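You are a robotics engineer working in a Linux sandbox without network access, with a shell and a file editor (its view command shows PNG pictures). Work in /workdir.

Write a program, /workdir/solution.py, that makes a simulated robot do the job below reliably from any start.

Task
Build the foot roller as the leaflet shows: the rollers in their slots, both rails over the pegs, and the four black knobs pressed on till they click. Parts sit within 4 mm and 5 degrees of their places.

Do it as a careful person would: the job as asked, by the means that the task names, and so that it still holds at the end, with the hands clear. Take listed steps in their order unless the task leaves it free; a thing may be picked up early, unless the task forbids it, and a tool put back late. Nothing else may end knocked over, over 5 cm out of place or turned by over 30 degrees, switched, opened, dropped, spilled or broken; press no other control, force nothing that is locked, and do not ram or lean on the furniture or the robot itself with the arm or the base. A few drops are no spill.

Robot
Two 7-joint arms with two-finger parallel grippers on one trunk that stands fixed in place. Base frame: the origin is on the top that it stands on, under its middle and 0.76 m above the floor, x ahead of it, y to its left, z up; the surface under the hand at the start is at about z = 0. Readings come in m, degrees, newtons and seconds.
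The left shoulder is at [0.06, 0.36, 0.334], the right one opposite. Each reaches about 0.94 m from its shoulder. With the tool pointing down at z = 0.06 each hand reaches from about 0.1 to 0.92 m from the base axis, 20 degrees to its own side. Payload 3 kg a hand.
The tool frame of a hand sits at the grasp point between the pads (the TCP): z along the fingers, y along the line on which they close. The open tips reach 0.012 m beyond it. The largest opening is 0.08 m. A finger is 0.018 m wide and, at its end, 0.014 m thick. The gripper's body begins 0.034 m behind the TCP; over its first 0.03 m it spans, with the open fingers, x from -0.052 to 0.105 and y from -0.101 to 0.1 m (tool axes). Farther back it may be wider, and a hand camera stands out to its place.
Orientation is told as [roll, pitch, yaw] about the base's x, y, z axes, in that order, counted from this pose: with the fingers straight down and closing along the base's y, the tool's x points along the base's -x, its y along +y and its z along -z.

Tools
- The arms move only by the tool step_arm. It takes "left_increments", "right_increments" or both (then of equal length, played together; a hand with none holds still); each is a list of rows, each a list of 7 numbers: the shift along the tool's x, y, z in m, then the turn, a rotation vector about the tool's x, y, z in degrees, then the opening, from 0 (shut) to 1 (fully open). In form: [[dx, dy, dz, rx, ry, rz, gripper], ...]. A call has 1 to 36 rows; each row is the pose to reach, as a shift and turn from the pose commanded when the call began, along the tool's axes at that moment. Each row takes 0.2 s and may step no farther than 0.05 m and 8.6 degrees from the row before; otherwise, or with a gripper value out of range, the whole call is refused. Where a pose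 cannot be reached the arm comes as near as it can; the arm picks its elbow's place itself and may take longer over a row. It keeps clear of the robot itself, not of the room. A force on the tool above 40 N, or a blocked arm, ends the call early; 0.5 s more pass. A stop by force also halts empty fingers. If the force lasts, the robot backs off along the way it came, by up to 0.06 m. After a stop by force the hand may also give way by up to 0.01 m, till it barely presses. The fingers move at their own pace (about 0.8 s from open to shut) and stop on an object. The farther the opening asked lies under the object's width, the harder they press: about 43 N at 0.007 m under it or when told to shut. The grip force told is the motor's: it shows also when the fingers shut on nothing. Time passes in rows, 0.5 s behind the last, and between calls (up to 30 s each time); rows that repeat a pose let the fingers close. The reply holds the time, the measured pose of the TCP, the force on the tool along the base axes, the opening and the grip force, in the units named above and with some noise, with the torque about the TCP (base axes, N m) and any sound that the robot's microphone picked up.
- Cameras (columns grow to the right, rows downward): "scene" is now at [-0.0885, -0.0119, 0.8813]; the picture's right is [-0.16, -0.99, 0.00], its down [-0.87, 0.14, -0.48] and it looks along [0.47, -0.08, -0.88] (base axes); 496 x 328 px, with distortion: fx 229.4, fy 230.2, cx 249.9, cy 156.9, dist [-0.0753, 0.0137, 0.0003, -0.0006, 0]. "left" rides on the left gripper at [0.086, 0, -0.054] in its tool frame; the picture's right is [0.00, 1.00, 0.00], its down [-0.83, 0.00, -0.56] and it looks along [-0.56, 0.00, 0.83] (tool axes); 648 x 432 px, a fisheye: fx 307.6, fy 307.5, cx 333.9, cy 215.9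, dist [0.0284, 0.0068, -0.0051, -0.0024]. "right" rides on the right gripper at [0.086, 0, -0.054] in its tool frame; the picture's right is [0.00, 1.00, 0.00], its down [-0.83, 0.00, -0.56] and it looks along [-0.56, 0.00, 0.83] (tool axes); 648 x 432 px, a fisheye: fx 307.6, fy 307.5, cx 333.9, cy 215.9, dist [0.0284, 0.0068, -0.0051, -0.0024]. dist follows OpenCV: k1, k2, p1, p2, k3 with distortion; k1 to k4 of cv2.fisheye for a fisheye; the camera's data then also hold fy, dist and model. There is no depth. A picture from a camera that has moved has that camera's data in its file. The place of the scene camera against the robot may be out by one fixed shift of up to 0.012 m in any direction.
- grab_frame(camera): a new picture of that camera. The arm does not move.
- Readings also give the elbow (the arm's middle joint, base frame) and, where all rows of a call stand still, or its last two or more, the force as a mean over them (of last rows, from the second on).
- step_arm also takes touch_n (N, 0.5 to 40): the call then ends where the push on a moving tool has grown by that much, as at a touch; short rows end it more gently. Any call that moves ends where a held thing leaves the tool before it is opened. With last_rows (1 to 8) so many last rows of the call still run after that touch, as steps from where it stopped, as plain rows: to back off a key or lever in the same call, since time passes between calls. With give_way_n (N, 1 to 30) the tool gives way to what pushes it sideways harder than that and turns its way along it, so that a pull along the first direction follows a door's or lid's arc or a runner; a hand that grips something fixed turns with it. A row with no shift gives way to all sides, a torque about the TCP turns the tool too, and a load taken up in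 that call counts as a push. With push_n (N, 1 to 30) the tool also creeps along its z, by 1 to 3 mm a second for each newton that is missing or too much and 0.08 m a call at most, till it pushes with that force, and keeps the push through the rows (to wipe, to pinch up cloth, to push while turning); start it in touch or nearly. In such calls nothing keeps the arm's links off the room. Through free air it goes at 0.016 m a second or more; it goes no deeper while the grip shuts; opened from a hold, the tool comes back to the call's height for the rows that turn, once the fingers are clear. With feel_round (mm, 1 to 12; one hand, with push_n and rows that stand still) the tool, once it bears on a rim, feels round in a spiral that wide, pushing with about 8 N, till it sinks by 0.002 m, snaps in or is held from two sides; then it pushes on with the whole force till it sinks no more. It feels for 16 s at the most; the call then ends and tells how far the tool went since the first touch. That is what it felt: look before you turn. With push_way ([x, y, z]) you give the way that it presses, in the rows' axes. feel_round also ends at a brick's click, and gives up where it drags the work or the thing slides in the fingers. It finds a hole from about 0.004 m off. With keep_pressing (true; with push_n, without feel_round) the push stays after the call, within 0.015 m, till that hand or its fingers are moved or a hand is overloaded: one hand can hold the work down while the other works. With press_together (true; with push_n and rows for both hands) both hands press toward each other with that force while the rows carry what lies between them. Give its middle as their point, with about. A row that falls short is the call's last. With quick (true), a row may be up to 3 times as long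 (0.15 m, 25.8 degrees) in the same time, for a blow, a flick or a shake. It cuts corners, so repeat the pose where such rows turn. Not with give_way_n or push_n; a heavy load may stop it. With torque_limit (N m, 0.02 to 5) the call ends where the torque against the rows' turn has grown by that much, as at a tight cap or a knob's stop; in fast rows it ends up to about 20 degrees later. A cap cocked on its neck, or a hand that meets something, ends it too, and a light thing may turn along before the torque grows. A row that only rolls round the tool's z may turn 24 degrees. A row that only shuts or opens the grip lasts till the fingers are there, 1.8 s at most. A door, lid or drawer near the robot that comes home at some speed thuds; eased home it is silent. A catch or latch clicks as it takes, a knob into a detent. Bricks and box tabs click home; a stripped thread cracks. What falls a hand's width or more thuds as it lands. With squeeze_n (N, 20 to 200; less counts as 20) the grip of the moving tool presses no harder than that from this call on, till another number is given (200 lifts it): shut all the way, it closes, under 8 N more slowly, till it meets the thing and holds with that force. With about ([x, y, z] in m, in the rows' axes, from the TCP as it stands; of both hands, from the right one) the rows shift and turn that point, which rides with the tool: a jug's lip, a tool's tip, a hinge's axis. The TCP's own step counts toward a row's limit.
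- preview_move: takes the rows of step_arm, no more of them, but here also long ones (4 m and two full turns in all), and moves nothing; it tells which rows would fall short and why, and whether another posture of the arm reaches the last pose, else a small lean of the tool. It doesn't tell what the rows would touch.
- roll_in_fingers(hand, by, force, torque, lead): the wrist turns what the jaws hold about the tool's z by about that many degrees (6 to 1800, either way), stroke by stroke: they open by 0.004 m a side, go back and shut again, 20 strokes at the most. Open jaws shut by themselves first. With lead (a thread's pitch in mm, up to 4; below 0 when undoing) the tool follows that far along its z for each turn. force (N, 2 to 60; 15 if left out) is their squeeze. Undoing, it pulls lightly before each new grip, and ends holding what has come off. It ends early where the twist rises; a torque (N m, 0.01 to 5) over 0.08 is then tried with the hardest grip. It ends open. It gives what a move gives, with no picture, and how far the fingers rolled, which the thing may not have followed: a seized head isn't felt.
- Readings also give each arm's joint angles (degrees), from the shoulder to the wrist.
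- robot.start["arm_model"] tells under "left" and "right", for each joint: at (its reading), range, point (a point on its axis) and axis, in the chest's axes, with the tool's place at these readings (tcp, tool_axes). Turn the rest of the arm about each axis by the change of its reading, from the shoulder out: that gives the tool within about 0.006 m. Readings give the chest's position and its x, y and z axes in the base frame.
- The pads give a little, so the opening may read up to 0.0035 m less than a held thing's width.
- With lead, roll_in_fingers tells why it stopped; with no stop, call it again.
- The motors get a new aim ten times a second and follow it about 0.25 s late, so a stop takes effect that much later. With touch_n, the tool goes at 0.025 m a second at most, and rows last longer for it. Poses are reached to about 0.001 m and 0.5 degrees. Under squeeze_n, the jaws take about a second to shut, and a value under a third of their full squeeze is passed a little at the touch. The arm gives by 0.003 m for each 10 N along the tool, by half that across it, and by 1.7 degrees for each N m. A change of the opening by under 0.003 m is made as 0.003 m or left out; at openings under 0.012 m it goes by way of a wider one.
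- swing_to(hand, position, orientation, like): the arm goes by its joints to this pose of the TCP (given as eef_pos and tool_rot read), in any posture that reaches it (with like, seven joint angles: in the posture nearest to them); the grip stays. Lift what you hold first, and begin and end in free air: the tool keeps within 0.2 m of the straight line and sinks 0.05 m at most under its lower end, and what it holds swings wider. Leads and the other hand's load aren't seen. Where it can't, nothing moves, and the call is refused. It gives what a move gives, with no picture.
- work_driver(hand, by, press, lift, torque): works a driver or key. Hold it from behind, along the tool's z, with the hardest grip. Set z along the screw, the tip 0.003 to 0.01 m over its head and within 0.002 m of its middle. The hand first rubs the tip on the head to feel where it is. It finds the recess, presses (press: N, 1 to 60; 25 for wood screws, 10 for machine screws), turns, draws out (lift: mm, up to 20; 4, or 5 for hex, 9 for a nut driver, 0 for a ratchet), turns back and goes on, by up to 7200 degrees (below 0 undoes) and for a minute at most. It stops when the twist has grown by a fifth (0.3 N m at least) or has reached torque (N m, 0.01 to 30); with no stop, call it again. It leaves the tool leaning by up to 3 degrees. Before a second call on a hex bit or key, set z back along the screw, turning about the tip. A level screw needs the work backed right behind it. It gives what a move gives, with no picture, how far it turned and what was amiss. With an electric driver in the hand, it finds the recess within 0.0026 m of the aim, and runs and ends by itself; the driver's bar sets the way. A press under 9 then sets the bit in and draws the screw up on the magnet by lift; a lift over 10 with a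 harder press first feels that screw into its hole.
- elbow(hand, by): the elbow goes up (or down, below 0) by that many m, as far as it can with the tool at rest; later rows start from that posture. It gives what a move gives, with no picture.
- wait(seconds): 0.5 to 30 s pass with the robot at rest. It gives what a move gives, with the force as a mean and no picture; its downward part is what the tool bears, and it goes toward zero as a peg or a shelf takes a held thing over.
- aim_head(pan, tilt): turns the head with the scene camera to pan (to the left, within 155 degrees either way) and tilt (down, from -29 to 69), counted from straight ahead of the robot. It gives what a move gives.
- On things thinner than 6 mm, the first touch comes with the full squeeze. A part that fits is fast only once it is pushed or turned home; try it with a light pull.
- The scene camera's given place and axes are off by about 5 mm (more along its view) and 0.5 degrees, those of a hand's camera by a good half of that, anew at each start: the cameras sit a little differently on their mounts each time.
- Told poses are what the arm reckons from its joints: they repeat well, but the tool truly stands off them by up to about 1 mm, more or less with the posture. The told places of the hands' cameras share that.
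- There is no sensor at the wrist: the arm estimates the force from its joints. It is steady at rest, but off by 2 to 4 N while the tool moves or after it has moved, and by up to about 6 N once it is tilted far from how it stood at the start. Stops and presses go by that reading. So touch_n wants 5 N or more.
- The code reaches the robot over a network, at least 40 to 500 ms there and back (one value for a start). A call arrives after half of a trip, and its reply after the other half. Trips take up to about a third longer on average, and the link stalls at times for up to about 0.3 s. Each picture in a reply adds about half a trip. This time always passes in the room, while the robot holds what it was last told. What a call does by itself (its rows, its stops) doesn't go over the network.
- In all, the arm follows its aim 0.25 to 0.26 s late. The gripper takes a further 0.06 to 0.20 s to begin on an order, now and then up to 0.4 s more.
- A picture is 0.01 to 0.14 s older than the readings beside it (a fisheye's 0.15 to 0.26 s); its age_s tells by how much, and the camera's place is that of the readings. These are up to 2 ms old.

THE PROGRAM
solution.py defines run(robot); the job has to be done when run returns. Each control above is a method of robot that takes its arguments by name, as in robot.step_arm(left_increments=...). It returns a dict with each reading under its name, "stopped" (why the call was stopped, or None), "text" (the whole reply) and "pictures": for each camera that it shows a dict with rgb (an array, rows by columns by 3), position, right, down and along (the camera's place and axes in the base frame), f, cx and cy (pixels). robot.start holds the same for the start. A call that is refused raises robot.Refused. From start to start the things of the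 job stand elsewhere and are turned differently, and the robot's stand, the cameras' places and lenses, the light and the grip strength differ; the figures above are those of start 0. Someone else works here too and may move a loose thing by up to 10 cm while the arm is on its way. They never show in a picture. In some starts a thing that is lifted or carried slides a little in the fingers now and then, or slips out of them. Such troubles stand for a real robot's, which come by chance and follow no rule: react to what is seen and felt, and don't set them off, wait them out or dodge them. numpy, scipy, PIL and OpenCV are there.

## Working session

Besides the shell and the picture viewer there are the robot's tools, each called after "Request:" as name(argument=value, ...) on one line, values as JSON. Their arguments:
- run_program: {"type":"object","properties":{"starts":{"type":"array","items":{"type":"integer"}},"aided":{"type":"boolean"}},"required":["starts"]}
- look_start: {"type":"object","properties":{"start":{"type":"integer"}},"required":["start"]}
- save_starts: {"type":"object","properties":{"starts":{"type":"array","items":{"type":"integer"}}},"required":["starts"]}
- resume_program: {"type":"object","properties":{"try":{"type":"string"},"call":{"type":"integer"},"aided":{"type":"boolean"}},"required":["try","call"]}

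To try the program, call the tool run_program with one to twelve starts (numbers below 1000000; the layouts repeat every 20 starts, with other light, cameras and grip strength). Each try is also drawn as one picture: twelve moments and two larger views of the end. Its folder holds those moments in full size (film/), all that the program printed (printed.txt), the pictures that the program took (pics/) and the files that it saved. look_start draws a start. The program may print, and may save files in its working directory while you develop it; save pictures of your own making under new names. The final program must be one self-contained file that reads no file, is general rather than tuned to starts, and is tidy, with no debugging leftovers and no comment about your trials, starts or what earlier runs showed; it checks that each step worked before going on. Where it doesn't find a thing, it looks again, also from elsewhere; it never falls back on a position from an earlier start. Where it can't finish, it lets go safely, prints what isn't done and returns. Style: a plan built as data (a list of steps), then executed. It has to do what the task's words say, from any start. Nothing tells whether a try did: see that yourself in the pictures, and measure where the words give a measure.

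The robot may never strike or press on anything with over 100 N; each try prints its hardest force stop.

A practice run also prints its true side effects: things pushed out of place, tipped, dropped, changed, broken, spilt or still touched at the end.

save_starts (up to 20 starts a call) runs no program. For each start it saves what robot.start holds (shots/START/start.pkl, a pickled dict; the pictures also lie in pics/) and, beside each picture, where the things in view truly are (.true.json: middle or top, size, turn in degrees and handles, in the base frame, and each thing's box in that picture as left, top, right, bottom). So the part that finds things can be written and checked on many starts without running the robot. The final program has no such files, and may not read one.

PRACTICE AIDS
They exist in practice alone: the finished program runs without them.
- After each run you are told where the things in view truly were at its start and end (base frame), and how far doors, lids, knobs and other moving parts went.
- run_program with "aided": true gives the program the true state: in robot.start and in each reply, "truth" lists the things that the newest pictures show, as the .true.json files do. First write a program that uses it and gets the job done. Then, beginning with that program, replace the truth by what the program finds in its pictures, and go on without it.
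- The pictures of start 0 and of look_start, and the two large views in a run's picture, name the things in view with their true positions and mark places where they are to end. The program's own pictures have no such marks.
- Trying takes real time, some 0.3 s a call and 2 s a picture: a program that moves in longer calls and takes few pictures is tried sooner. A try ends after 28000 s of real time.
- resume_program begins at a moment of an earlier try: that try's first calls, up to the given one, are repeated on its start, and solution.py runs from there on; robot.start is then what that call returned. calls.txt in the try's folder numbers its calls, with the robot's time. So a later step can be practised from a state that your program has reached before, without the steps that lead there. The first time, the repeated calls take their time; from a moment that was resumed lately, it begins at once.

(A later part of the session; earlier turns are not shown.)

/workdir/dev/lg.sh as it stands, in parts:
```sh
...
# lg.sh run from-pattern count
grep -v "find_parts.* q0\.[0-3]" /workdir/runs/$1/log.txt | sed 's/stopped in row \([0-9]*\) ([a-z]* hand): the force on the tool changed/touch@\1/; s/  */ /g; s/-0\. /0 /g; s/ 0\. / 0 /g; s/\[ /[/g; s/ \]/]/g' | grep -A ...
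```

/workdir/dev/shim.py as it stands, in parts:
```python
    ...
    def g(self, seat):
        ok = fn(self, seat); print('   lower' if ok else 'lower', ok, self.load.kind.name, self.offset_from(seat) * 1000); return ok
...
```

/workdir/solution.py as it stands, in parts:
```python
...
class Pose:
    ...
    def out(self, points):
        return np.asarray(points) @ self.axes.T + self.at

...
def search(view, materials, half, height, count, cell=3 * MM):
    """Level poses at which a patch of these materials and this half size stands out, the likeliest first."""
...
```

View /workdir/pics/m.png

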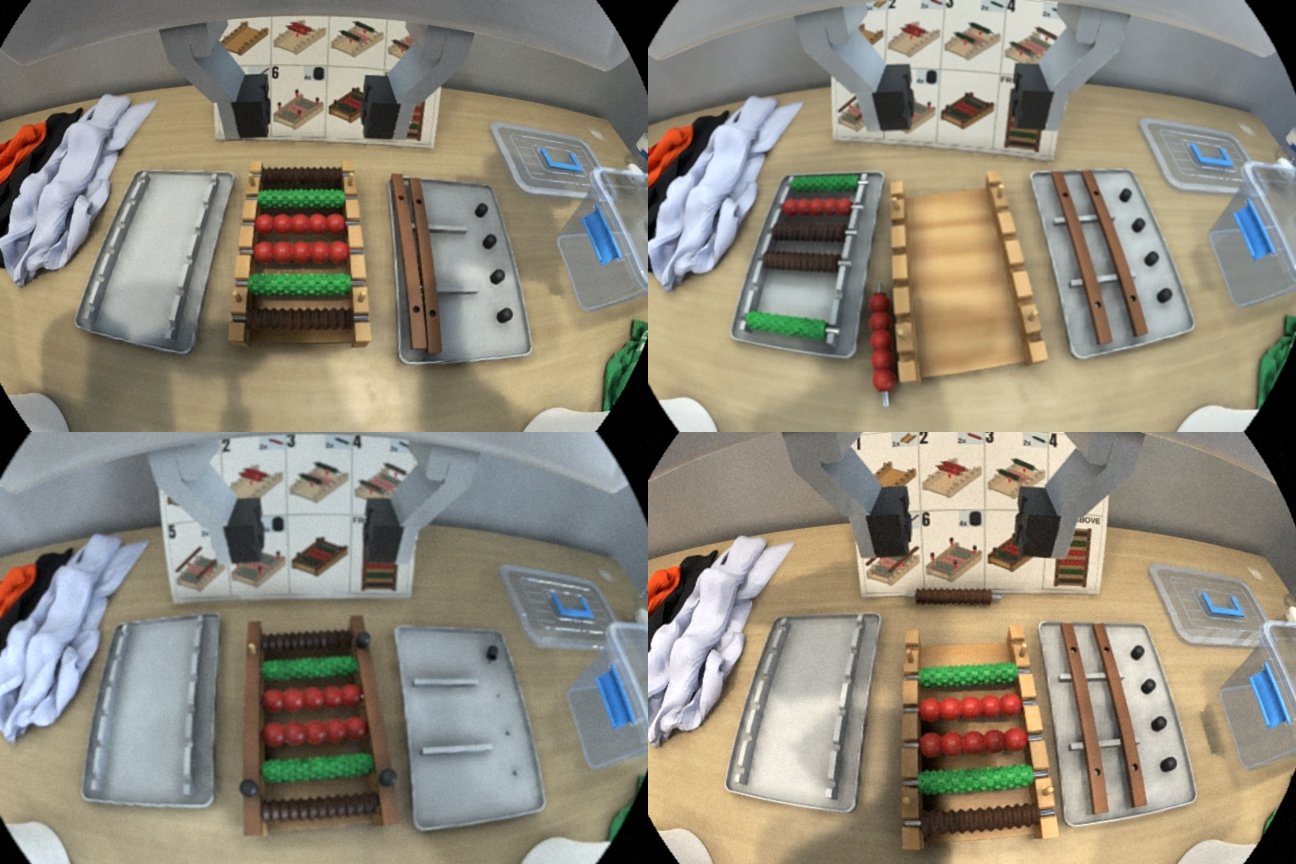

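Request:
run_program(starts=[120,121,122,123,124,125,126,127,128,129,130,131], aided=true)

```text
start 120: the program ran to its end; ended at 571 s after 315 calls; force stops 0; side effects: none; picture: runs/019_start120/film.png
truly, at the start (base frame, m): foot roller frame middle [0.322, -0.035, 0.034], turned -94.0 degrees; ribbed roller middle [0.316, 0.194, 0.021], turned -4.0 degrees; knobbly roller middle [0.223, 0.201, 0.021], turned -4.0 degrees; beaded roller middle [0.27, 0.197, 0.021], turned -4.0 degrees; beaded roller middle [0.41, 0.187, 0.021], turned -4.0 degrees; knobbly roller middle [0.459, 0.183, 0.021], turned 176.0 degrees; ribbed roller middle [0.365, 0.19, 0.021], turned 176.0 degrees; keeper rail middle [0.338, -0.197, 0.021], turned -93.0 degrees; keeper rail middle [0.335, -0.251, 0.021], turned -93.0 degrees; press knob middle [0.242, -0.309, 0.014], turned -93.0 degrees; press knob middle [0.302, -0.313, 0.014], turned -93.0 degrees; press knob middle [0.361, -0.316, 0.014], turned -93.0 degrees; press knob middle [0.421, -0.319, 0.014], turned -93.0 degrees; foot roller leaflet middle [0.657, -0.065, 0.133], turned -86.0 degrees; table box left latch middle [0.287, -0.427, 0.119], turned to 148.0 degrees (shut 0.0, open 150.0); left foot roller parts tray middle [0.341, 0.192, 0.013], turned -94.0 degrees
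truly, at the end (base frame, m): foot roller frame middle [0.317, -0.033, 0.034], turned -94.0 degrees; ribbed roller middle [0.208, -0.026, 0.038], turned -4.0 degrees; knobbly roller middle [0.252, -0.028, 0.038], turned 176.0 degrees; beaded roller middle [0.295, -0.033, 0.038], turned -4.0 degrees; beaded roller middle [0.339, -0.035, 0.038], turned -4.0 degrees; knobbly roller middle [0.382, -0.038, 0.038], turned -4.0 degrees; ribbed roller middle [0.427, -0.042, 0.038], turned 176.0 degrees; keeper rail middle [0.322, 0.038, 0.049], turned -94.0 degrees; keeper rail middle [0.311, -0.105, 0.049], turned -94.0 degrees; press knob middle [0.224, -0.099, 0.065], turned -158.0 degrees; press knob middle [0.234, 0.045, 0.065], turned 173.0 degrees; press knob middle [0.399, -0.111, 0.065], turned -7.0 degrees; press knob middle [0.41, 0.032, 0.065], turned -6.0 degrees
truly, parts that move: table box left latch turns from 0 (shut) to 150 (open) degrees: 148 at the start, 148 to 148 on the way, 148 at the end; table box carry handle turns from 0 (shut) to 92 (open) degrees: -0 at the start, -0 to -0 on the way, -0 at the end
 
end t 571.0 views 70

start 121: the program ran to its end; ended at 494 s after 294 calls; force stops 0; side effects: none; picture: runs/019_start121/film.png
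truly, at the start (base frame, m): foot roller frame middle [0.391, -0.018, 0.034], turned -89.0 degrees; ribbed roller middle [0.367, 0.207, 0.021], turned -4.0 degrees; knobbly roller middle [0.273, 0.213, 0.021], turned -4.0 degrees; beaded roller middle [0.32, 0.21, 0.021], turned -4.0 degrees; beaded roller middle [0.461, 0.201, 0.021], turned -4.0 degrees; knobbly roller middle [0.509, 0.197, 0.021], turned 176.0 degrees; ribbed roller middle [0.416, 0.204, 0.021], turned 176.0 degrees; keeper rail middle [0.375, -0.192, 0.021], turned -94.0 degrees; keeper rail middle [0.372, -0.245, 0.021], turned -94.0 degrees; press knob middle [0.278, -0.302, 0.014], turned -94.0 degrees; press knob middle [0.338, -0.306, 0.014], turned -94.0 degrees; press knob middle [0.398, -0.31, 0.014], turned -94.0 degrees; press knob middle [0.457, -0.314, 0.014], turned -94.0 degrees; left foot roller parts tray middle [0.391, 0.205, 0.013], turned -94.0 degrees; table box left latch middle [0.337, -0.427, 0.119], turned to 148.0 degrees (shut 0.0, open 150.0); foot roller leaflet middle [0.714, -0.059, 0.133], turned -93.0 degrees
truly, at the end (base frame, m): foot roller frame middle [0.387, -0.018, 0.034], turned -90.0 degrees; ribbed roller middle [0.277, -0.018, 0.038], turned 0.0 degrees; knobbly roller middle [0.321, -0.018, 0.038], turned 0.0 degrees; beaded roller middle [0.366, -0.018, 0.038], turned 0.0 degrees; beaded roller middle [0.409, -0.02, 0.038], turned 0.0 degrees; knobbly roller middle [0.453, -0.019, 0.038], turned 0.0 degrees; ribbed roller middle [0.498, -0.019, 0.038], turned 180.0 degrees; keeper rail middle [0.387, 0.053, 0.049], turned -90.0 degrees; keeper rail middle [0.388, -0.09, 0.049], turned -90.0 degrees; press knob middle [0.299, -0.09, 0.065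], turned 176.0 degrees; press knob middle [0.3, 0.054, 0.065], turned 155.0 degrees; press knob middle [0.475, -0.091, 0.065], turned -15.0 degrees; press knob middle [0.476, 0.053, 0.065], turned -24.0 degrees; table box left latch middle [0.337, -0.427, 0.119], turned to 148.0 degrees (shut 0.0, open 150.0)
truly, parts that move: table box left latch turns from 0 (shut) to 150 (open) degrees: 148 at the start, 148 to 148 on the way, 148 at the end; table box carry handle turns from 0 (shut) to 92 (open) degrees: -0 at the start, -0 to -0 on the way, -0 at the end
 
end t 493.8 views 70

start 122: the program ran to its end; ended at 520 s after 296 calls; force stops 1, the hardest at 40 N; side effects: none; picture: runs/019_start122/film.png
truly, at the start (base frame, m): foot roller frame middle [0.357, -0.029, 0.034], turned -82.0 degrees; ribbed roller middle [0.361, 0.195, 0.021], turned -1.0 degrees; knobbly roller middle [0.267, 0.196, 0.021], turned -1.0 degrees; beaded roller middle [0.314, 0.195, 0.021], turned -1.0 degrees; beaded roller middle [0.455, 0.194, 0.021], turned -1.0 degrees; knobbly roller middle [0.504, 0.193, 0.021], turned 179.0 degrees; ribbed roller middle [0.41, 0.194, 0.021], turned 179.0 degrees; keeper rail middle [0.383, -0.199, 0.021], turned -86.0 degrees; keeper rail middle [0.387, -0.253, 0.021], turned -86.0 degrees; press knob middle [0.302, -0.322, 0.014], turned -86.0 degrees; press knob middle [0.362, -0.318, 0.014], turned -86.0 degrees; press knob middle [0.422, -0.314, 0.014], turned -86.0 degrees; press knob middle [0.481, -0.31, 0.014], turned -86.0 degrees; table box left latch middle [0.337, -0.427, 0.119], turned to 148.0 degrees (shut 0.0, open 150.0); right foot roller parts tray middle [0.387, -0.256, 0.008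], turned -86.0 degrees; foot roller leaflet middle [0.693, -0.005, 0.133], turned -99.0 degrees
truly, at the end (base frame, m): foot roller frame middle [0.349, -0.027, 0.034], turned -83.0 degrees; ribbed roller middle [0.24, -0.04, 0.038], turned 7.0 degrees; knobbly roller middle [0.283, -0.035, 0.038], turned -173.0 degrees; beaded roller middle [0.328, -0.03, 0.038], turned -173.0 degrees; beaded roller middle [0.371, -0.025, 0.038], turned 7.0 degrees; knobbly roller middle [0.414, -0.02, 0.038], turned 7.0 degrees; ribbed roller middle [0.458, -0.015, 0.038], turned -173.0 degrees; keeper rail middle [0.358, -0.099, 0.049], turned -83.0 degrees; keeper rail middle [0.341, 0.043, 0.049], turned -83.0 degrees; press knob middle [0.27, -0.109, 0.065], turned -166.0 degrees; press knob middle [0.253, 0.034, 0.065], turned -168.0 degrees; press knob middle [0.444, -0.089, 0.065], turned 11.0 degrees; press knob middle [0.428, 0.054, 0.065], turned 14.0 degrees; table box left latch middle [0.337, -0.427, 0.119], turned to 148.0 degrees (shut 0.0, open 150.0)
truly, parts that move: table box left latch turns from 0 (shut) to 150 (open) degrees: 148 at the start, 148 to 148 on the way, 148 at the end; table box carry handle turns from 0 (shut) to 92 (open) degrees: -0 at the start, -0 to -0 on the way, -0 at the end
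 
end t 520.1 views 69

start 123: the program ran to its end; ended at 517 s after 315 calls; force stops 0; side effects: none; picture: runs/019_start123/film.png
truly, at the start (base frame, m): foot roller frame middle [0.323, -0.048, 0.034], turned -92.0 degrees; ribbed roller middle [0.307, 0.19, 0.021], turned 11.0 degrees; knobbly roller middle [0.215, 0.172, 0.021], turned 11.0 degrees; beaded roller middle [0.261, 0.181, 0.021], turned 11.0 degrees; beaded roller middle [0.4, 0.208, 0.021], turned 11.0 degrees; knobbly roller middle [0.447, 0.217, 0.021], turned -169.0 degrees; ribbed roller middle [0.355, 0.199, 0.021], turned -169.0 degrees; keeper rail middle [0.34, -0.196, 0.021], turned -90.0 degrees; keeper rail middle [0.34, -0.25, 0.021], turned -90.0 degrees; press knob middle [0.25, -0.313, 0.014], turned -90.0 degrees; press knob middle [0.31, -0.313, 0.014], turned -90.0 degrees; press knob middle [0.37, -0.313, 0.014], turned -90.0 degrees; press knob middle [0.43, -0.313, 0.014], turned -90.0 degrees; foot roller leaflet middle [0.661, -0.084, 0.133], turned -96.0 degrees; table box left latch middle [0.287, -0.427, 0.119], turned to 148.0 degrees (shut 0.0, open 150.0); right foot roller parts tray middle [0.34, -0.253, 0.008], turned -90.0 degrees
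truly, at the end (base frame, m): foot roller frame middle [0.321, -0.047, 0.034], turned -92.0 degrees; ribbed roller middle [0.211, -0.044, 0.038], turned -2.0 degrees; knobbly roller middle [0.255, -0.045, 0.038], turned 178.0 degrees; beaded roller middle [0.299, -0.047, 0.038], turned -2.0 degrees; beaded roller middle [0.342, -0.048, 0.038], turned -2.0 degrees; knobbly roller middle [0.386, -0.049, 0.038], turned -2.0 degrees; ribbed roller middle [0.431, -0.05, 0.038], turned 179.0 degrees; keeper rail middle [0.319, -0.119, 0.049], turned -91.0 degrees; keeper rail middle [0.323, 0.025, 0.049], turned -92.0 degrees; press knob middle [0.231, -0.116, 0.065], turned -166.0 degrees; press knob middle [0.235, 0.028, 0.065], turned 178.0 degrees; press knob middle [0.407, -0.121, 0.065], turned -2.0 degrees; press knob middle [0.411, 0.023, 0.065], turned -2.0 degrees
truly, parts that move: table box left latch turns from 0 (shut) to 150 (open) degrees: 148 at the start, 148 to 148 on the way, 148 at the end; table box carry handle turns from 0 (shut) to 92 (open) degrees: -0 at the start, -0 to -0 on the way, -0 at the end
calibrating the right camera: the pictures of the frame disagree 
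end t 516.6 views 73

start 124: the program ran to its end; ended at 537 s after 298 calls; force stops 0; side effects: none; picture: runs/019_start124/film.png
truly, at the start (base frame, m): foot roller frame middle [0.404, -0.084, 0.034], turned -88.0 degrees; ribbed roller middle [0.356, 0.151, 0.021], turned -7.0 degrees; knobbly roller middle [0.263, 0.163, 0.021], turned -7.0 degrees; beaded roller middle [0.309, 0.157, 0.021], turned -7.0 degrees; beaded roller middle [0.449, 0.138, 0.021], turned -7.0 degrees; knobbly roller middle [0.497, 0.132, 0.021], turned 173.0 degrees; ribbed roller middle [0.404, 0.144, 0.021], turned 173.0 degrees; keeper rail middle [0.392, -0.252, 0.021], turned -88.0 degrees; keeper rail middle [0.394, -0.306, 0.021], turned -88.0 degrees; press knob middle [0.307, -0.373, 0.014], turned -88.0 degrees; press knob middle [0.367, -0.37, 0.014], turned -88.0 degrees; press knob middle [0.427, -0.368, 0.014], turned -88.0 degrees; press knob middle [0.487, -0.365, 0.014], turned -88.0 degrees; table box left latch middle [0.337, -0.477, 0.119], turned to 148.0 degrees (shut 0.0, open 150.0); foot roller leaflet middle [0.718, -0.099, 0.133], turned -85.0 degrees; right foot roller parts tray middle [0.394, -0.309, 0.008], turned -88.0 degrees
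truly, at the end (base frame, m): foot roller frame middle [0.403, -0.086, 0.034], turned -88.0 degrees; ribbed roller middle [0.293, -0.089, 0.038], turned 2.0 degrees; knobbly roller middle [0.338, -0.088, 0.038], turned -178.0 degrees; beaded roller middle [0.381, -0.087, 0.038], turned 2.0 degrees; beaded roller middle [0.425, -0.084, 0.038], turned 2.0 degrees; knobbly roller middle [0.468, -0.084, 0.038], turned 2.0 degrees; ribbed roller middle [0.513, -0.081, 0.038], turned -178.0 degrees; keeper rail middle [0.406, -0.157, 0.049], turned -88.0 degrees; keeper rail middle [0.401, -0.014, 0.049], turned -88.0 degrees; press knob middle [0.318, -0.161, 0.065], turned -154.0 degrees; press knob middle [0.312, -0.017, 0.065], turned -175.0 degrees; press knob middle [0.494, -0.154, 0.065], turned 6.0 degrees; press knob middle [0.488, -0.01, 0.065], turned 23.0 degrees; table box left latch middle [0.337, -0.477, 0.119], turned to 148.0 degrees (shut 0.0, open 150.0)
truly, parts that move: table box left latch turns from 0 (shut) to 150 (open) degrees: 148 at the start, 148 to 148 on the way, 148 at the end; table box carry handle turns from 0 (shut) to 92 (open) degrees: -0 at the start, -0 to -0 on the way, -0 at the end
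 
end t 536.5 views 70

start 125: the program ran to its end; ended at 517 s after 308 calls; force stops 0; side effects: none; picture: runs/019_start125/film.png
truly, at the start (base frame, m): foot roller frame middle [0.324, -0.036, 0.034], turned -85.0 degrees; ribbed roller middle [0.322, 0.194, 0.021], turned 7.0 degrees; knobbly roller middle [0.229, 0.183, 0.021], turned 7.0 degrees; beaded roller middle [0.276, 0.189, 0.021], turned 7.0 degrees; beaded roller middle [0.416, 0.205, 0.021], turned 7.0 degrees; knobbly roller middle [0.464, 0.211, 0.021], turned -173.0 degrees; ribbed roller middle [0.371, 0.2, 0.021], turned -173.0 degrees; keeper rail middle [0.329, -0.201, 0.021], turned -91.0 degrees; keeper rail middle [0.328, -0.255, 0.021], turned -91.0 degrees; press knob middle [0.236, -0.316, 0.014], turned -91.0 degrees; press knob middle [0.296, -0.317, 0.014], turned -91.0 degrees; press knob middle [0.356, -0.319, 0.014], turned -91.0 degrees; press knob middle [0.416, -0.32, 0.014], turned -91.0 degrees; foot roller leaflet middle [0.638, 0.007, 0.133], turned -88.0 degrees; left foot roller parts tray middle [0.347, 0.197, 0.013], turned -83.0 degrees; table box left latch middle [0.287, -0.427, 0.119], turned to 148.0 degrees (shut 0.0, open 150.0)
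truly, at the end (base frame, m): foot roller frame middle [0.324, -0.036, 0.034], turned -85.0 degrees; ribbed roller middle [0.215, -0.045, 0.038], turned 5.0 degrees; knobbly roller middle [0.259, -0.042, 0.038], turned -175.0 degrees; beaded roller middle [0.303, -0.038, 0.038], turned 5.0 degrees; beaded roller middle [0.347, -0.035, 0.038], turned 5.0 degrees; knobbly roller middle [0.39, -0.03, 0.038], turned 5.0 degrees; ribbed roller middle [0.435, -0.027, 0.038], turned -175.0 degrees; keeper rail middle [0.319, 0.035, 0.049], turned -85.0 degrees; keeper rail middle [0.331, -0.108, 0.049], turned -85.0 degrees; press knob middle [0.243, -0.115, 0.065], turned -147.0 degrees; press knob middle [0.231, 0.029, 0.065], turned -177.0 degrees; press knob middle [0.418, -0.101, 0.065], turned 3.0 degrees; press knob middle [0.406, 0.043, 0.065], turned 3.0 degrees
truly, parts that move: table box left latch turns from 0 (shut) to 150 (open) degrees: 148 at the start, 148 to 148 on the way, 148 at the end; table box carry handle turns from 0 (shut) to 92 (open) degrees: -0 at the start, -0 to -0 on the way, -0 at the end
 
end t 517.4 views 68

start 126: the program ran to its end; ended at 652 s after 334 calls; force stops 0; side effects: none; picture: runs/019_start126/film.png
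truly, at the start (base frame, m): foot roller frame middle [0.264, -0.052, 0.034], turned -88.0 degrees; ribbed roller middle [0.254, 0.17, 0.021], turned 3.0 degrees; knobbly roller middle [0.16, 0.165, 0.021], turned 3.0 degrees; beaded roller middle [0.207, 0.168, 0.021], turned 3.0 degrees; beaded roller middle [0.348, 0.175, 0.021], turned 3.0 degrees; knobbly roller middle [0.397, 0.178, 0.021], turned -177.0 degrees; ribbed roller middle [0.303, 0.173, 0.021], turned -177.0 degrees; keeper rail middle [0.299, -0.202, 0.021], turned -88.0 degrees; keeper rail middle [0.301, -0.256, 0.021], turned -88.0 degrees; press knob middle [0.213, -0.322, 0.014], turned -88.0 degrees; press knob middle [0.273, -0.32, 0.014], turned -88.0 degrees; press knob middle [0.333, -0.318, 0.014], turned -88.0 degrees; press knob middle [0.392, -0.316, 0.014], turned -88.0 degrees; foot roller leaflet middle [0.598, -0.086, 0.133], turned -98.0 degrees; table box left latch middle [0.237, -0.427, 0.119], turned to 148.0 degrees (shut 0.0, open 150.0); table box carry handle middle [0.487, -0.59, 0.018], turned to -0.0 degrees (shut 0.0, open 92.0)
truly, at the end (base frame, m): foot roller frame middle [0.261, -0.052, 0.034], turned -88.0 degrees; ribbed roller middle [0.151, -0.056, 0.038], turned 1.0 degrees; knobbly roller middle [0.194, -0.054, 0.038], turned -178.0 degrees; beaded roller middle [0.24, -0.053, 0.038], turned 2.0 degrees; beaded roller middle [0.283, -0.052, 0.038], turned 1.0 degrees; knobbly roller middle [0.327, -0.051, 0.038], turned 2.0 degrees; ribbed roller middle [0.37, -0.049, 0.038], turned -179.0 degrees; keeper rail middle [0.263, -0.124, 0.049], turned -89.0 degrees; keeper rail middle [0.259, 0.019, 0.049], turned -88.0 degrees; press knob middle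 [0.175, -0.127, 0.065], turned -131.0 degrees; press knob middle [0.171, 0.017, 0.065], turned -176.0 degrees; press knob middle [0.351, -0.122, 0.065], turned 3.0 degrees; press knob middle [0.347, 0.022, 0.065], turned 4.0 degrees
truly, parts that move: table box left latch turns from 0 (shut) to 150 (open) degrees: 148 at the start, 148 to 148 on the way, 148 at the end; table box carry handle turns from 0 (shut) to 92 (open) degrees: -0 at the start, -0 to -0 on the way, -0 at the end
 
end t 651.5 views 69

start 127: the program ran to its end; ended at 547 s after 317 calls; force stops 0; side effects: none; picture: runs/019_start127/film.png
truly, at the start (base frame, m): foot roller frame middle [0.267, -0.047, 0.034], turned -88.0 degrees; ribbed roller middle [0.254, 0.182, 0.021], turned 8.0 degrees; knobbly roller middle [0.161, 0.169, 0.021], turned 8.0 degrees; beaded roller middle [0.207, 0.176, 0.021], turned 8.0 degrees; beaded roller middle [0.347, 0.195, 0.021], turned 8.0 degrees; knobbly roller middle [0.395, 0.202, 0.021], turned -172.0 degrees; ribbed roller middle [0.302, 0.189, 0.021], turned -172.0 degrees; keeper rail middle [0.299, -0.199, 0.021], turned -91.0 degrees; keeper rail middle [0.298, -0.253, 0.021], turned -91.0 degrees; press knob middle [0.207, -0.315, 0.014], turned -91.0 degrees; press knob middle [0.267, -0.316, 0.014], turned -91.0 degrees; press knob middle [0.327, -0.317, 0.014], turned -91.0 degrees; press knob middle [0.387, -0.318, 0.014], turned -91.0 degrees; foot roller leaflet middle [0.596, -0.069, 0.133], turned -92.0 degrees; table box left latch middle [0.237, -0.427, 0.119], turned to 148.0 degrees (shut 0.0, open 150.0); right foot roller parts tray middle [0.298, -0.256, 0.008], turned -91.0 degrees
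truly, at the end (base frame, m): foot roller frame middle [0.265, -0.048, 0.034], turned -88.0 degrees; ribbed roller middle [0.155, -0.052, 0.038], turned 2.0 degrees; knobbly roller middle [0.2, -0.05, 0.038], turned 2.0 degrees; beaded roller middle [0.244, -0.049, 0.038], turned 2.0 degrees; beaded roller middle [0.287, -0.047, 0.038], turned 2.0 degrees; knobbly roller middle [0.331, -0.045, 0.038], turned 2.0 degrees; ribbed roller middle [0.375, -0.044, 0.038], turned -178.0 degrees; keeper rail middle [0.263, 0.024, 0.049], turned -88.0 degrees; keeper rail middle [0.267, -0.12, 0.049], turned -88.0 degrees; press knob middle [0.18, -0.122, 0.065], turned -134.0 degrees; press knob middle [0.175, 0.022, 0.065], turned 155.0 degrees; press knob middle [0.355, -0.117, 0.065], turned 1.0 degrees; press knob middle [0.351, 0.027, 0.065], turned 2.0 degrees
truly, parts that move: table box left latch turns from 0 (shut) to 150 (open) degrees: 148 at the start, 148 to 148 on the way, 148 at the end; table box carry handle turns from 0 (shut) to 92 (open) degrees: -0 at the start, -0 to -0 on the way, -0 at the end
 
end t 546.9 views 68

start 128: the program ran to its end; ended at 490 s after 301 calls; force stops 0; side effects: none; picture: runs/019_start128/film.png
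truly, at the start (base frame, m): foot roller frame middle [0.315, -0.047, 0.034], turned -87.0 degrees; ribbed roller middle [0.333, 0.19, 0.021], turned 0.0 degrees; knobbly roller middle [0.239, 0.189, 0.021], turned 0.0 degrees; beaded roller middle [0.286, 0.19, 0.021], turned 0.0 degrees; beaded roller middle [0.427, 0.19, 0.021], turned 0.0 degrees; knobbly roller middle [0.475, 0.19, 0.021], turned -180.0 degrees; ribbed roller middle [0.381, 0.19, 0.021], turned -180.0 degrees; keeper rail middle [0.34, -0.196, 0.021], turned -90.0 degrees; keeper rail middle [0.34, -0.25, 0.021], turned -90.0 degrees; press knob middle [0.25, -0.313, 0.014], turned -90.0 degrees; press knob middle [0.31, -0.313, 0.014], turned -90.0 degrees; press knob middle [0.37, -0.313, 0.014], turned -90.0 degrees; press knob middle [0.43, -0.313, 0.014], turned -90.0 degrees; foot roller leaflet middle [0.652, -0.071, 0.133], turned -88.0 degrees; left foot roller parts tray middle [0.357, 0.19, 0.013], turned -90.0 degrees; table box left latch middle [0.287, -0.427, 0.119], turned to 148.0 degrees (shut 0.0, open 150.0)
truly, at the end (base frame, m): foot roller frame middle [0.313, -0.047, 0.034], turned -86.0 degrees; ribbed roller middle [0.204, -0.054, 0.038], turned 4.0 degrees; knobbly roller middle [0.248, -0.051, 0.038], turned -176.0 degrees; beaded roller middle [0.292, -0.049, 0.038], turned 3.0 degrees; beaded roller middle [0.336, -0.046, 0.038], turned 4.0 degrees; knobbly roller middle [0.379, -0.044, 0.038], turned 3.0 degrees; ribbed roller middle [0.423, -0.041, 0.038], turned -177.0 degrees; keeper rail middle [0.317, -0.119, 0.049], turned -86.0 degrees; keeper rail middle [0.309, 0.024, 0.049], turned -86.0 degrees; press knob middle [0.23, -0.125, 0.065], turned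 -161.0 degrees; press knob middle [0.221, 0.019, 0.065], turned -176.0 degrees; press knob middle [0.406, -0.114, 0.065], turned -25.0 degrees; press knob middle [0.397, 0.03, 0.065], turned 4.0 degrees
truly, parts that move: table box left latch turns from 0 (shut) to 150 (open) degrees: 148 at the start, 148 to 148 on the way, 148 at the end; table box carry handle turns from 0 (shut) to 92 (open) degrees: -0 at the start, -0 to -0 on the way, -0 at the end
 
end t 490.3 views 68

start 129: the program ran to its end; ended at 549 s after 301 calls; force stops 0; side effects: none; picture: runs/019_start129/film.png
truly, at the start (base frame, m): foot roller frame middle [0.368, -0.016, 0.034], turned -90.0 degrees; ribbed roller middle [0.321, 0.202, 0.021], turned -4.0 degrees; knobbly roller middle [0.227, 0.208, 0.021], turned -4.0 degrees; beaded roller middle [0.274, 0.205, 0.021], turned -4.0 degrees; beaded roller middle [0.415, 0.196, 0.021], turned -4.0 degrees; knobbly roller middle [0.464, 0.192, 0.021], turned 176.0 degrees; ribbed roller middle [0.37, 0.199, 0.021], turned 176.0 degrees; keeper rail middle [0.34, -0.196, 0.021], turned -90.0 degrees; keeper rail middle [0.34, -0.25, 0.021], turned -90.0 degrees; press knob middle [0.25, -0.313, 0.014], turned -90.0 degrees; press knob middle [0.31, -0.313, 0.014], turned -90.0 degrees; press knob middle [0.37, -0.313, 0.014], turned -90.0 degrees; press knob middle [0.43, -0.313, 0.014], turned -90.0 degrees; foot roller leaflet middle [0.656, -0.04, 0.133], turned -83.0 degrees; table box left latch middle [0.287, -0.427, 0.119], turned to 148.0 degrees (shut 0.0, open 150.0); right foot roller parts tray middle [0.34, -0.253, 0.008], turned -90.0 degrees
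truly, at the end (base frame, m): foot roller frame middle [0.367, -0.016, 0.034], turned -89.0 degrees; ribbed roller middle [0.257, -0.017, 0.038], turned 0.0 degrees; knobbly roller middle [0.302, -0.017, 0.038], turned 1.0 degrees; beaded roller middle [0.345, -0.017, 0.038], turned 1.0 degrees; beaded roller middle [0.388, -0.016, 0.038], turned 1.0 degrees; knobbly roller middle [0.433, -0.015, 0.038], turned 1.0 degrees; ribbed roller middle [0.477, -0.015, 0.038], turned -179.0 degrees; keeper rail middle [0.367, -0.087, 0.049], turned -89.0 degrees; keeper rail middle [0.366, 0.056, 0.049], turned -89.0 degrees; press knob middle [0.28, -0.089, 0.065], turned -164.0 degrees; press knob middle [0.278, 0.055, 0.065], turned -180.0 degrees; press knob middle [0.456, -0.087, 0.065], turned 1.0 degrees; press knob middle [0.454, 0.057, 0.065], turned 0.0 degrees
truly, parts that move: table box left latch turns from 0 (shut) to 150 (open) degrees: 148 at the start, 148 to 148 on the way, 148 at the end; table box carry handle turns from 0 (shut) to 92 (open) degrees: -0 at the start, -0 to -0 on the way, -0 at the end
 
end t 549.4 views 68

start 130: the program ran to its end; ended at 533 s after 322 calls; force stops 0; side effects: none; picture: runs/019_start130/film.png
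truly, at the start (base frame, m): foot roller frame middle [0.331, -0.045, 0.034], turned -86.0 degrees; ribbed roller middle [0.298, 0.205, 0.021], turned -7.0 degrees; knobbly roller middle [0.205, 0.217, 0.021], turned -7.0 degrees; beaded roller middle [0.251, 0.211, 0.021], turned -7.0 degrees; beaded roller middle [0.391, 0.193, 0.021], turned -7.0 degrees; knobbly roller middle [0.439, 0.186, 0.021], turned 173.0 degrees; ribbed roller middle [0.346, 0.199, 0.021], turned 173.0 degrees; keeper rail middle [0.34, -0.196, 0.021], turned -90.0 degrees; keeper rail middle [0.34, -0.25, 0.021], turned -90.0 degrees; press knob middle [0.25, -0.313, 0.014], turned -90.0 degrees; press knob middle [0.31, -0.313, 0.014], turned -90.0 degrees; press knob middle [0.37, -0.313, 0.014], turned -90.0 degrees; press knob middle [0.43, -0.313, 0.014], turned -90.0 degrees; foot roller leaflet middle [0.62, -0.055, 0.133], turned -89.0 degrees; table box left latch middle [0.287, -0.427, 0.119], turned to 148.0 degrees (shut 0.0, open 150.0); left foot roller parts tray middle [0.322, 0.202, 0.013], turned -97.0 degrees
truly, at the end (base frame, m): foot roller frame middle [0.331, -0.043, 0.034], turned -85.0 degrees; ribbed roller middle [0.441, -0.036, 0.038], turned 5.0 degrees; knobbly roller middle [0.266, -0.048, 0.038], turned -175.0 degrees; beaded roller middle [0.309, -0.045, 0.038], turned 5.0 degrees; beaded roller middle [0.353, -0.042, 0.038], turned 5.0 degrees; knobbly roller middle [0.397, -0.039, 0.038], turned 4.0 degrees; ribbed roller middle [0.222, -0.053, 0.038], turned -175.0 degrees; keeper rail middle [0.337, -0.114, 0.049], turned -86.0 degrees; keeper rail middle [0.326, 0.028, 0.049], turned -85.0 degrees; press knob middle [0.249, -0.122, 0.065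], turned -145.0 degrees; press knob middle [0.237, 0.022, 0.065], turned -175.0 degrees; press knob middle [0.424, -0.108, 0.065], turned 4.0 degrees; press knob middle [0.413, 0.036, 0.065], turned 5.0 degrees
truly, parts that move: table box left latch turns from 0 (shut) to 150 (open) degrees: 148 at the start, 148 to 148 on the way, 148 at the end; table box carry handle turns from 0 (shut) to 92 (open) degrees: -0 at the start, -0 to -0 on the way, -0 at the end
the ribbed roller at -110, +0 mm on the frame: the ribbed roller is not where it was 
end t 533.4 views 78

start 131: the program ran to its end; ended at 556 s after 324 calls; force stops 0; side effects: none; picture: runs/019_start131/film.png
truly, at the start (base frame, m): foot roller frame middle [0.41, -0.089, 0.034], turned -89.0 degrees; ribbed roller middle [0.35, 0.15, 0.021], turned -6.0 degrees; knobbly roller middle [0.256, 0.159, 0.021], turned -6.0 degrees; beaded roller middle [0.303, 0.155, 0.021], turned -6.0 degrees; beaded roller middle [0.444, 0.141, 0.021], turned -6.0 degrees; knobbly roller middle [0.492, 0.137, 0.021], turned 175.0 degrees; ribbed roller middle [0.398, 0.146, 0.021], turned 175.0 degrees; keeper rail middle [0.336, -0.271, 0.021], turned -80.0 degrees; keeper rail middle [0.345, -0.324, 0.021], turned -80.0 degrees; press knob middle [0.267, -0.402, 0.014], turned -80.0 degrees; press knob middle [0.326, -0.392, 0.014], turned -80.0 degrees; press knob middle [0.385, -0.381, 0.014], turned -80.0 degrees; press knob middle [0.444, -0.371, 0.014], turned -80.0 degrees; table box left latch middle [0.337, -0.477, 0.119], turned to 148.0 degrees (shut 0.0, open 150.0); foot roller leaflet middle [0.694, -0.08, 0.133], turned -85.0 degrees; right foot roller parts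 tray middle [0.346, -0.327, 0.008], turned -80.0 degrees
truly, at the end (base frame, m): foot roller frame middle [0.408, -0.089, 0.034], turned -89.0 degrees; ribbed roller middle [0.298, -0.091, 0.038], turned 2.0 degrees; knobbly roller middle [0.343, -0.092, 0.038], turned -179.0 degrees; beaded roller middle [0.387, -0.09, 0.038], turned 1.0 degrees; beaded roller middle [0.431, -0.09, 0.038], turned 1.0 degrees; knobbly roller middle [0.474, -0.088, 0.038], turned 1.0 degrees; ribbed roller middle [0.518, -0.087, 0.038], turned -179.0 degrees; keeper rail middle [0.411, -0.161, 0.049], turned -88.0 degrees; keeper rail middle [0.407, -0.017, 0.049], turned -88.0 degrees; press knob middle [0.322, -0.163, 0.065], turned -166.0 degrees; press knob middle [0.318, -0.019, 0.065], turned -164.0 degrees; press knob middle [0.498, -0.159, 0.065], turned 16.0 degrees; press knob middle [0.494, -0.015, 0.065], turned 17.0 degrees; table box left latch middle [0.337, -0.477, 0.119], turned to 148.0 degrees (shut 0.0, open 150.0)
truly, parts that move: table box left latch turns from 0 (shut) to 150 (open) degrees: 148 at the start, 148 to 148 on the way, 148 at the end
 
end t 555.6 views 68
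```

```bash
cd /workdir/dev; grep -B9 -A4 "passed its limit\|limit at" ../runs/019_start122/log.txt | sed 's/  */ /g; s/stopped in row \([0-9]*\) ([a-z]* hand): the force on the tool/@\1/' | cut -c1-190 | head -24; echo; grep -B6 -A12 "not where it was" ../runs/019_start130/log.txt | sed 's/  */ /g' | grep -v "q0\.[0-3]. .*spot" | cut -c1-170 | head -24; for s in 120 121 122; do echo -n "$s: "; grep -E "STEP|track_frame" ../runs/019_start$s/log.txt | sed 's/[][]/ /g' | awk '/STEP/{printf "|%s ", substr($3,1,2); next} {printf "%.0f ", $6}'; echo; done
```

```text
 v36 spot_parts ribbed roller q0.91 at [348.3 203.6 8. ] h83.2 d [ 7.6 -6.3 -13. ] [-0. 0.6 1.3] err [ 3.3 4.6 -13. ] 0.2
 v36 spot_parts ribbed roller q0.91 at [300.2 210.7 7.8] h82.9 d [ 5.3 -3.5 -13.2] [-0. 1.1 1. ] err [ 2.2 5.7 -13.2] -0.1
 grip right h83 lean 0 seat h90 shift 0 [-10.0, -53.7, 56.1, 143.6, 42.9, 77.8, 20.6]
 t227 r at [298.7 211.4 134.5] off [-1.5 0.6 -0.5] F [1.6, -0.8, 0.3] op 34.8 
 v37 sharpen ribbed roller q0.46 at [299.2 219.8 8.8] h83.4 d [8.9 2.1 1.1] [ 0. -0.1 0.5] err [ 1.2 14.8 -12.2] 0.4
 v38 sharpen ribbed roller q0.35 at [298. 218.6 12. ] h84.6 d [-1.4 1.1 3.2] [-0. 0.3 1.2] err [-0. 13.6 -9. ] 1.6
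the ribbed roller at -110, +0 mm on the frame: the ribbed roller is not where it was
STEP the ribbed roller at -110, +0 mm on the frame t 233.9
 v40 spot_frame frame q0.92 at [331.5 -47.5 -1. ] h4.9 d [-0.6 -1.4 -1. ] [-0.1 -0.2 0.3] err [ 0.5 -2.5 -1. ] 0.9
 v40 spot_parts ribbed roller q0.94 at [344.4 201.1 14.8] h83.3 d [ 4.5 -2.7 -6.2] [-0. 1.1 1.4] err [-0.6 2.1 -6.2] 0.3
 v40 spot_parts ribbed roller q0.96 at [296.3 206. 16.4] h83.1 d [ 0.1 -0.3 -4.6] [-0. 1.1 1.2] err [-1.7 1. -4.6] 0.1
 grip right h83 lean 0 seat h90 shift 0 [15.4, -35.1, 37.6, 146.0, 22.7, 64.9, 37.7]
 v41 sharpen ribbed roller q0.77 at [345.1 200.2 20. ] h83.7 d [-0.9 -0.9 5.2] [ 0. -1.5 0.5] err [ 0.1 1.2 -1. ] 0.7
 v42 sharpen ribbed roller q0.69 at [345. 199.8 21.8] h83.8 d [-0.4 0.1 1.8] [0. 0.1 0. ] err [-0. 0.8 0.8] 0.8
 t254 r at [344.9 199.7 27.2] off [0. 0. 0.1] F [1.7, 0.1, 2.2] op 26.6 
 v43 measure_grip ribbed roller q0.81 at [221.8 -56.4 72.8] h95.5 d [ 0.4 -0.2 1.1] [0. 0.3 0.5] err [-1.2 0.6 -0.2] 1.5
 v43 track_frame frame q0.71 at [329.6 -43.6 -0.2] h5.1 d [-1.6 4. -0.2] [-0.3 0.3 0.2] err [-1.4 1.4 -0.2] 1.1
 v44 measure_grip ribbed roller q0.76 at [220.5 -53. 73.1] h95.1 d [-0. -0. 0.1] [ 0. -0.1 -0. ] err [-0.5 0. 0.1] 0.1
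 v44 track_frame frame q0.74 at [329.9 -43.4 0.1] h5.2 d [0.4 0.2 0.1] [-0.2 0.1 0. ] err [-1.1 1.6 0.1] 1.2
120: |th |th |be 322 322 |be 322 321 |kn 321 322 |kn 322 321 |ri 321 322 |ri 322 321 |th |ra 320 320 |ra 321 321 |kn 320 |kn 321 |kn 316 316 |kn 317 |th 
121: |th |th |be 389 390 |be 390 389 |kn 388 390 |kn 389 388 |ri 389 390 |ri 389 389 |th |ra 388 388 |ra 389 389 |kn 388 |kn 387 |kn 387 |kn 388 |th 
122: |th |th |be 357 357 |be 356 356 |kn 356 357 |kn 356 357 |ri 357 357 |ri 357 356 |th |ra 356 356 |ra 356 356 |kn 356 |kn 352 |kn 349 349 |kn 349 |th 
```

```bash
cd /workdir/dev; awk '/STEP the knob at/{k=1} k' ../runs/019_start122/log.txt | grep -v spot_ | sed 's/  */ /g; s/stopped in row \([0-9]*\) ([a-z]* hand): the force on the tool/@\1/; s/ | the . | /|/' | grep -v sharpen | cut -c1-215 | head -30; grep -B8 "disagree" ../runs/019_start123/log.txt | cut -c1-170; grep -c . ../runs/019_start122/printed.txt
```

```text
STEP the knob at -88, -72 mm on the frame t 340.9
 grip left h-90 lean 0 seat h180 shift 0 [-62.4, 27.2, 128.4, 135.9, -23.5, 64.1, 80.4]
 t361 l at [ 301.5 -320.5 22.7] off [0.1 0. 0.2] F [0.1, -0.3, 1.0] op 18.4 
 v57 measure_grip knob q0.98 at [ 279.4 -111.5 102.5] h-171.8 d [-0.2 0. -0.2] [0. 0. 0.] err [1.4 0.5 1.5] 0.0
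 v57 track_frame frame q0.70 at [356.1 -29. 0.4] h7.7 d [ 0. -0.4 0.4] [ 0. -0. -0.3] err [0.1 0. 0.4] -0.3
 t372 l {'touch_n': 6} at [ 279.5 -111.8 83.5] off [ 1. -0.5 18.1] F [-0.6, 0.4, 0.2] op 18.4 @5 changed 
 t381 l {'push_n': 5, 'push_way': [-0.001745328365898186, 0.001745325707611866, 0.9999969538288952], 'feel_round': 3.5} at [ 275.2 -110.8 74.1] off [-4.3 1. -9.4] F [-0.3, -1.0, 1.2] op 18.2 stopped in row 4 (left h
 t384 l {'touch_n': 20} at [ 275.5 -110.9 70.4] off [ 0.3 -0.1 9.2] F [-1.5, 0.7, 1.7] op 18.2 @9 changed heard: snap
 lower True knob [-2.7 1.5 -1.8]
 t385 l at [ 275.5 -110.9 70.4] off [0. 0. 0.] F [-0.6, -0.1, 0.9] op 36.1 
STEP the knob at -88, +72 mm on the frame t 387.0
 grip left h-90 lean 0 seat h180 shift 0 [-8.6, 47.8, 74.6, 129.2, -60.9, 54.6, -67.1]
 t400 l at [ 361.7 -317.6 22. ] off [0.1 0.1 0. ] F [-1.7, 0.7, 0.3] op 18.4 
 v60 measure_grip knob q0.95 at [259.3 30. 103. ] h-172.5 d [-0.1 -0.1 0.2] [-0. 0. -0.] err [0.3 1. 0. ] 0.0
 v60 track_frame frame q0.68 at [352.5 -29.3 -0.3] h7.0 d [-3.6 0.2 -0.3] [ 0.1 -0. -0.6] err [-0.5 -0.3 -0.3] 0.0
 t410 l {'touch_n': 6} at [256.1 31.3 83. ] off [-0.2 0.5 18.1] F [-1.1, 1.3, -0.1] op 18.4 @4 changed 
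 t417 l {'push_n': 5, 'push_way': [-0.00349065141522361, 0.0017453177327606353, 0.9999923845803573], 'feel_round': 3.5} at [252.9 33.7 73.5] off [-3.2 2.4 -9.5] F [-0.7, -0.5, 1.1] op 18.4 stopped in row 4 (left han
 t419 l {'touch_n': 20} at [253.6 34.1 69.9] off [0.7 0.4 9.2] F [0.2, 0.8, -0.2] op 18.4 @8 changed heard: snap
 lower True knob [-1.7 3.2 -1.8]
 t421 l at [253.5 34.1 70.8] off [-0.1 0. 0.9] F [0.4, -0.3, -0.1] op 36.3 
STEP the knob at +88, -72 mm on the frame t 422.9
 grip left h-90 lean 0 seat h-0 shift 0 [-42.2, 41.3, 91.4, 154.9, -63.3, 47.6, -70.4]
 t436 l at [ 421.2 -312.1 23.5] off [0. 0.1 0.1] F [-0.5, -0.5, 1.2] op 18.2 
 v63 measure_grip knob q0.89 at [448.7 -90.9 101.4] h6.8 d [-0.2 -0. -0.3] [-0. -0. 0.] err [-2.3 0.1 0.4] 0.0
 v63 track_frame frame q0.76 at [349. -27.1 -0.1] h7.0 d [-3.1 2.5 -0.1] [-0. -0. -0.] err [-1. -0.1 -0.1] 0.0
 v64 measure_grip knob q0.97 at [444.9 -88. 101.8] h6.8 d [ 0.1 -0. -0.1] [-0. 0. 0.] err [-2.1 0. 0.8] 0.0
 v64 track_frame frame q0.72 at [349.3 -27.2 0.3] h7.0 d [ 0.2 -0.1 0.3] [-0. -0. 0.] err [-0.7 -0.2 0.3] 0.0
 t452 l {'touch_n': 6} at [444.7 -88. 84.5] off [-0.2 0. 18. ] F [-0.5, 0.5, 1.4] op 18.2 @5 changed 
 t458 l {'push_n': 5, 'push_way': [-0.0034906514152236103, 0.0017453177327606357, 0.9999923845803573], 'feel_round': 3.5} at [442.6 -88.6 74.8] off [-2.1 -0.6 -9.7] F [-2.4, 1.1, 1.5] op 18.2 stopped in row 4 (left 
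 t460 l {'touch_n': 20} at [442.8 -88.8 74.8] off [ 0.2 -0.2 12.5] F [-3.3, 2.2, 3.5] op 18.2 @7 changed 
STEP calibrating the left camera t 0.0
   t12 l  at [329.  -59.2 358.8] off [-1.   0.8 -1.2] F [-0.5, -0.1, 1.3] op 80.0  
   v2 spot_frame frame q0.92 at [320.9 -47.1  -1.9] h-1.9 d [-2.  -1.2 -1.9] [ 0.  -0.1  0.9] err [-2.1  0.9 -1.9] 0.1
STEP calibrating the right camera t 23.7
   v7 spot_frame frame q0.92 at [323.8 -49.    1.6] h-1.7 d [-2.2 -0.1  1.6] [ 0.  -0.1  1.1] err [ 0.8 -1.   1.6] 0.3
calibrating the right camera: the pictures of the frame disagree
2
```

```bash
cd /workdir/dev; awk '/STEP the knob at \+88, -72/{k=1} k' ../runs/019_start122/log.txt | grep -v spot_ | sed 's/  */ /g; s/stopped in row \([0-9]*\) ([a-z]* hand):/@\1/; s/.push_way.: [^]]*\], //; s/; the commanded pose is now the measured one//g' | grep -v sharpen | cut -c1-260 | sed -n 9,24p; cat > t37.py <<'E'
import glob,re,sys,numpy as np
np.set_printoptions(precision=1,suppress=True,linewidth=200)
# all feel_round events: sideways travel, heading of the tool, knob error before
for pat in sys.argv[1:]:
  for f in sorted(glob.glob(f'../runs/{pat}/log.txt')):
    L=open(f).read().split('\n'); out=[]
    for i,l in enumerate(L):
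        if 'STEP the knob at' in l: t0=None
        if l.startswith('   grip'): g=l.split()
        if 'measure_grip knob' in l: e=re.search(r'err \[(.*?)\]',l); e=e and np.array(e.group(1).split(),float)[:2]
        if "'touch_n': 6" in l:
            n=L[i+1]; s=f'{g[1][0]}{g[4]}{g[6]}:e{e}'
            if 'feel_round' in n:
                off=np.array(re.search(r'off \[(.*?)\]',n).group(1).split(),float); dt=float(n.split()[0][1:])-float(l.split()[0][1:]); s+=f'F{off[:2]}{dt:.0f}s'
            out.append(s.replace('  ',' ').replace('[ ','['))
    print(f.split('/')[2][9:],' '.join(out))
E
python t37.py '019_*'
```

```text
 t458 l {'push_n': 5, 'feel_round': 3.5} at [442.6 -88.6 74.8] off [-2.1 -0.6 -9.7] F [-2.4, 1.1, 1.5] op 18.2 @4 it sank and bears again, or is the left tool went since the first touch: [-0.0019, -0.0004, 0.0001]
 t460 l {'touch_n': 20} at [442.8 -88.8 74.8] off [ 0.2 -0.2 12.5] F [-3.3, 2.2, 3.5] op 18.2 @7 the force on the tool changed 
 t463 l {'touch_n': 30} at [442.6 -88.4 73.6] off [-0.2 0.4 14.3] F [-4.2, 2.4, 3.7] op 18.2 @10 the force on the tool changed heard: snap
 lower True knob [-2.5 -0.2 0.3]
 t465 l at [442.6 -88.4 73.6] off [0. 0. 0.] F [-0.3, -0.1, -0.6] op 36.1 
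STEP the knob at +88, +72 mm on the frame t 466.6
 t472 l at [450. 420.4 547.9] off [ 0. 0.4 -2.1] F [-0.1, -0.9, -1.1] op 36.1 
 grip right h-90 lean 0 seat h-0 shift 0 [2.2, -35.6, 39.9, 140.6, 23.6, 69.8, 28.0]
 t489 r at [ 480.9 -308.8 22.3] off [ 0.1 0.1 -0.1] F [-1.3, -0.3, 0.5] op 18.4 
 v67 measure_grip knob q1.00 at [427.7 54.4 103.6] h6.8 d [0. 0. 0.1] [0. 0. 0.] err [-1.3 -0.6 0.6] 0.0
 v67 track_frame frame q0.74 at [348.7 -27.7 -0.2] h6.8 d [-0.6 -0.4 -0.2] [ 0.2 0.1 -0.3] err [-0.3 -0.7 -0.2] -0.2
 t502 r {'touch_n': 6} at [428.1 53.6 73.7] off [0.3 0.4 8.6] F [-1.6, 0.3, 1.5] op 18.4 @9 the force on the tool changed 
 t504 r {'touch_n': 20} at [427.8 54.1 69. ] off [-0.3 0.5 8.1] F [-0.1, 0.1, -2.7] op 18.4 @10 the force on the tool change heard: snap
 lower True knob [ 0. 0.2 -2.9]
 t506 r at [428. 54.2 70.2] off [0.2 0.1 1.2] F [-0.7, 0.2, -0.2] op 36.3 
STEP inspecting the foot roller t 507.6
120 l8h180:e[0. 0.1] l0h180:e[1. -0.5]F[-4.  0.9]8s l0h-0:e[-0.5 -0.1] l0h-0:e[0.1 -0.5]F[-0.3 -1. ]7s
121 l0h180:e[0. -0.4]F[-1.8 1.4]7s l0h180:e[1. 0.3] l0h-0:e[-1.8 0.2]F[-0.7 -0.4]7s r0h-0:e[-0.6 1. ]
122 l0h180:e[1.4 0.5]F[-4.3 1. ]9s l0h180:e[0.3 1. ]F[-3.2 2.4]7s l0h-0:e[-2.1 0. ]F[-2.1 -0.6]6s r0h-0:e[-1.3 -0.6]
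123 l8h180:e[0.9 0.3]F[-1.6 -0.7]7s l0h180:e[1. 0.2]F[-0.3 0.4]6s l0h-0:e[-0.5 0.6]F[-0.9 0.4]5s l0h-0:e[-1.3 -0.2]F[-1. 1.]4s
124 l0h180:e[0.8 0.2] r0h180:e[0.8 -0.1]F[0.9 -1.4]6s r0h-0:e[-0.4 -0.4] r0h-0:e[-1. -0.1]
125 l8h180:e[0.5 -0.1] l0h180:e[0.3 0.6] l0h-0:e[-1.6 -0.3]F[-0.7 0.1]3s l0h-0:e[-0.7 0.1]F[0.3 -0.5]6s
126 l14h180:e[0.3 -0.3]F[0.4 0.1]3s l0h180:e[1. 0.7]F[0.2 0.7]3s l0h-0:e[0.3 0. ] l0h-0:e[-0.3 -0. ]F[-0.9 -0.8]7s
127 l8h180:e[0.5 -0.2]F[-1.6 0.1]7s l0h180:e[1.7 0. ]F[1.4 0.7]4s l0h-0:e[0. 0.5] l0h-0:e[-0.5 0.2]F[0.3 -0.5]7s
128 l8h180:e[-0.3 -0. ] l0h180:e[-0. -0.1] l0h-0:e[0.1 -0.5] l0h-0:e[0. -0.4]F[-0.4 0.3]5s
129 l8h180:e[0.3 0.4] l0h180:e[0.2 -0. ] l0h-0:e[-1. -0.] l0h-0:e[-0.4 0.3]F[-0.8 0.6]4s
130 l0h180:e[0.6 0.7] l0h180:e[0.1 0.1] l0h-0:e[-0. -0.4] l0h-0:e[-0.3 0.1]F[-1.3 2.1]8s
131 l20h180:e[0.2 0.6] l0h180:e[0.6 0.1] r0h-0:e[0.3 -0.2]F[0.3 0. ]3s r0h-0:e[0.1 -0.2]
```

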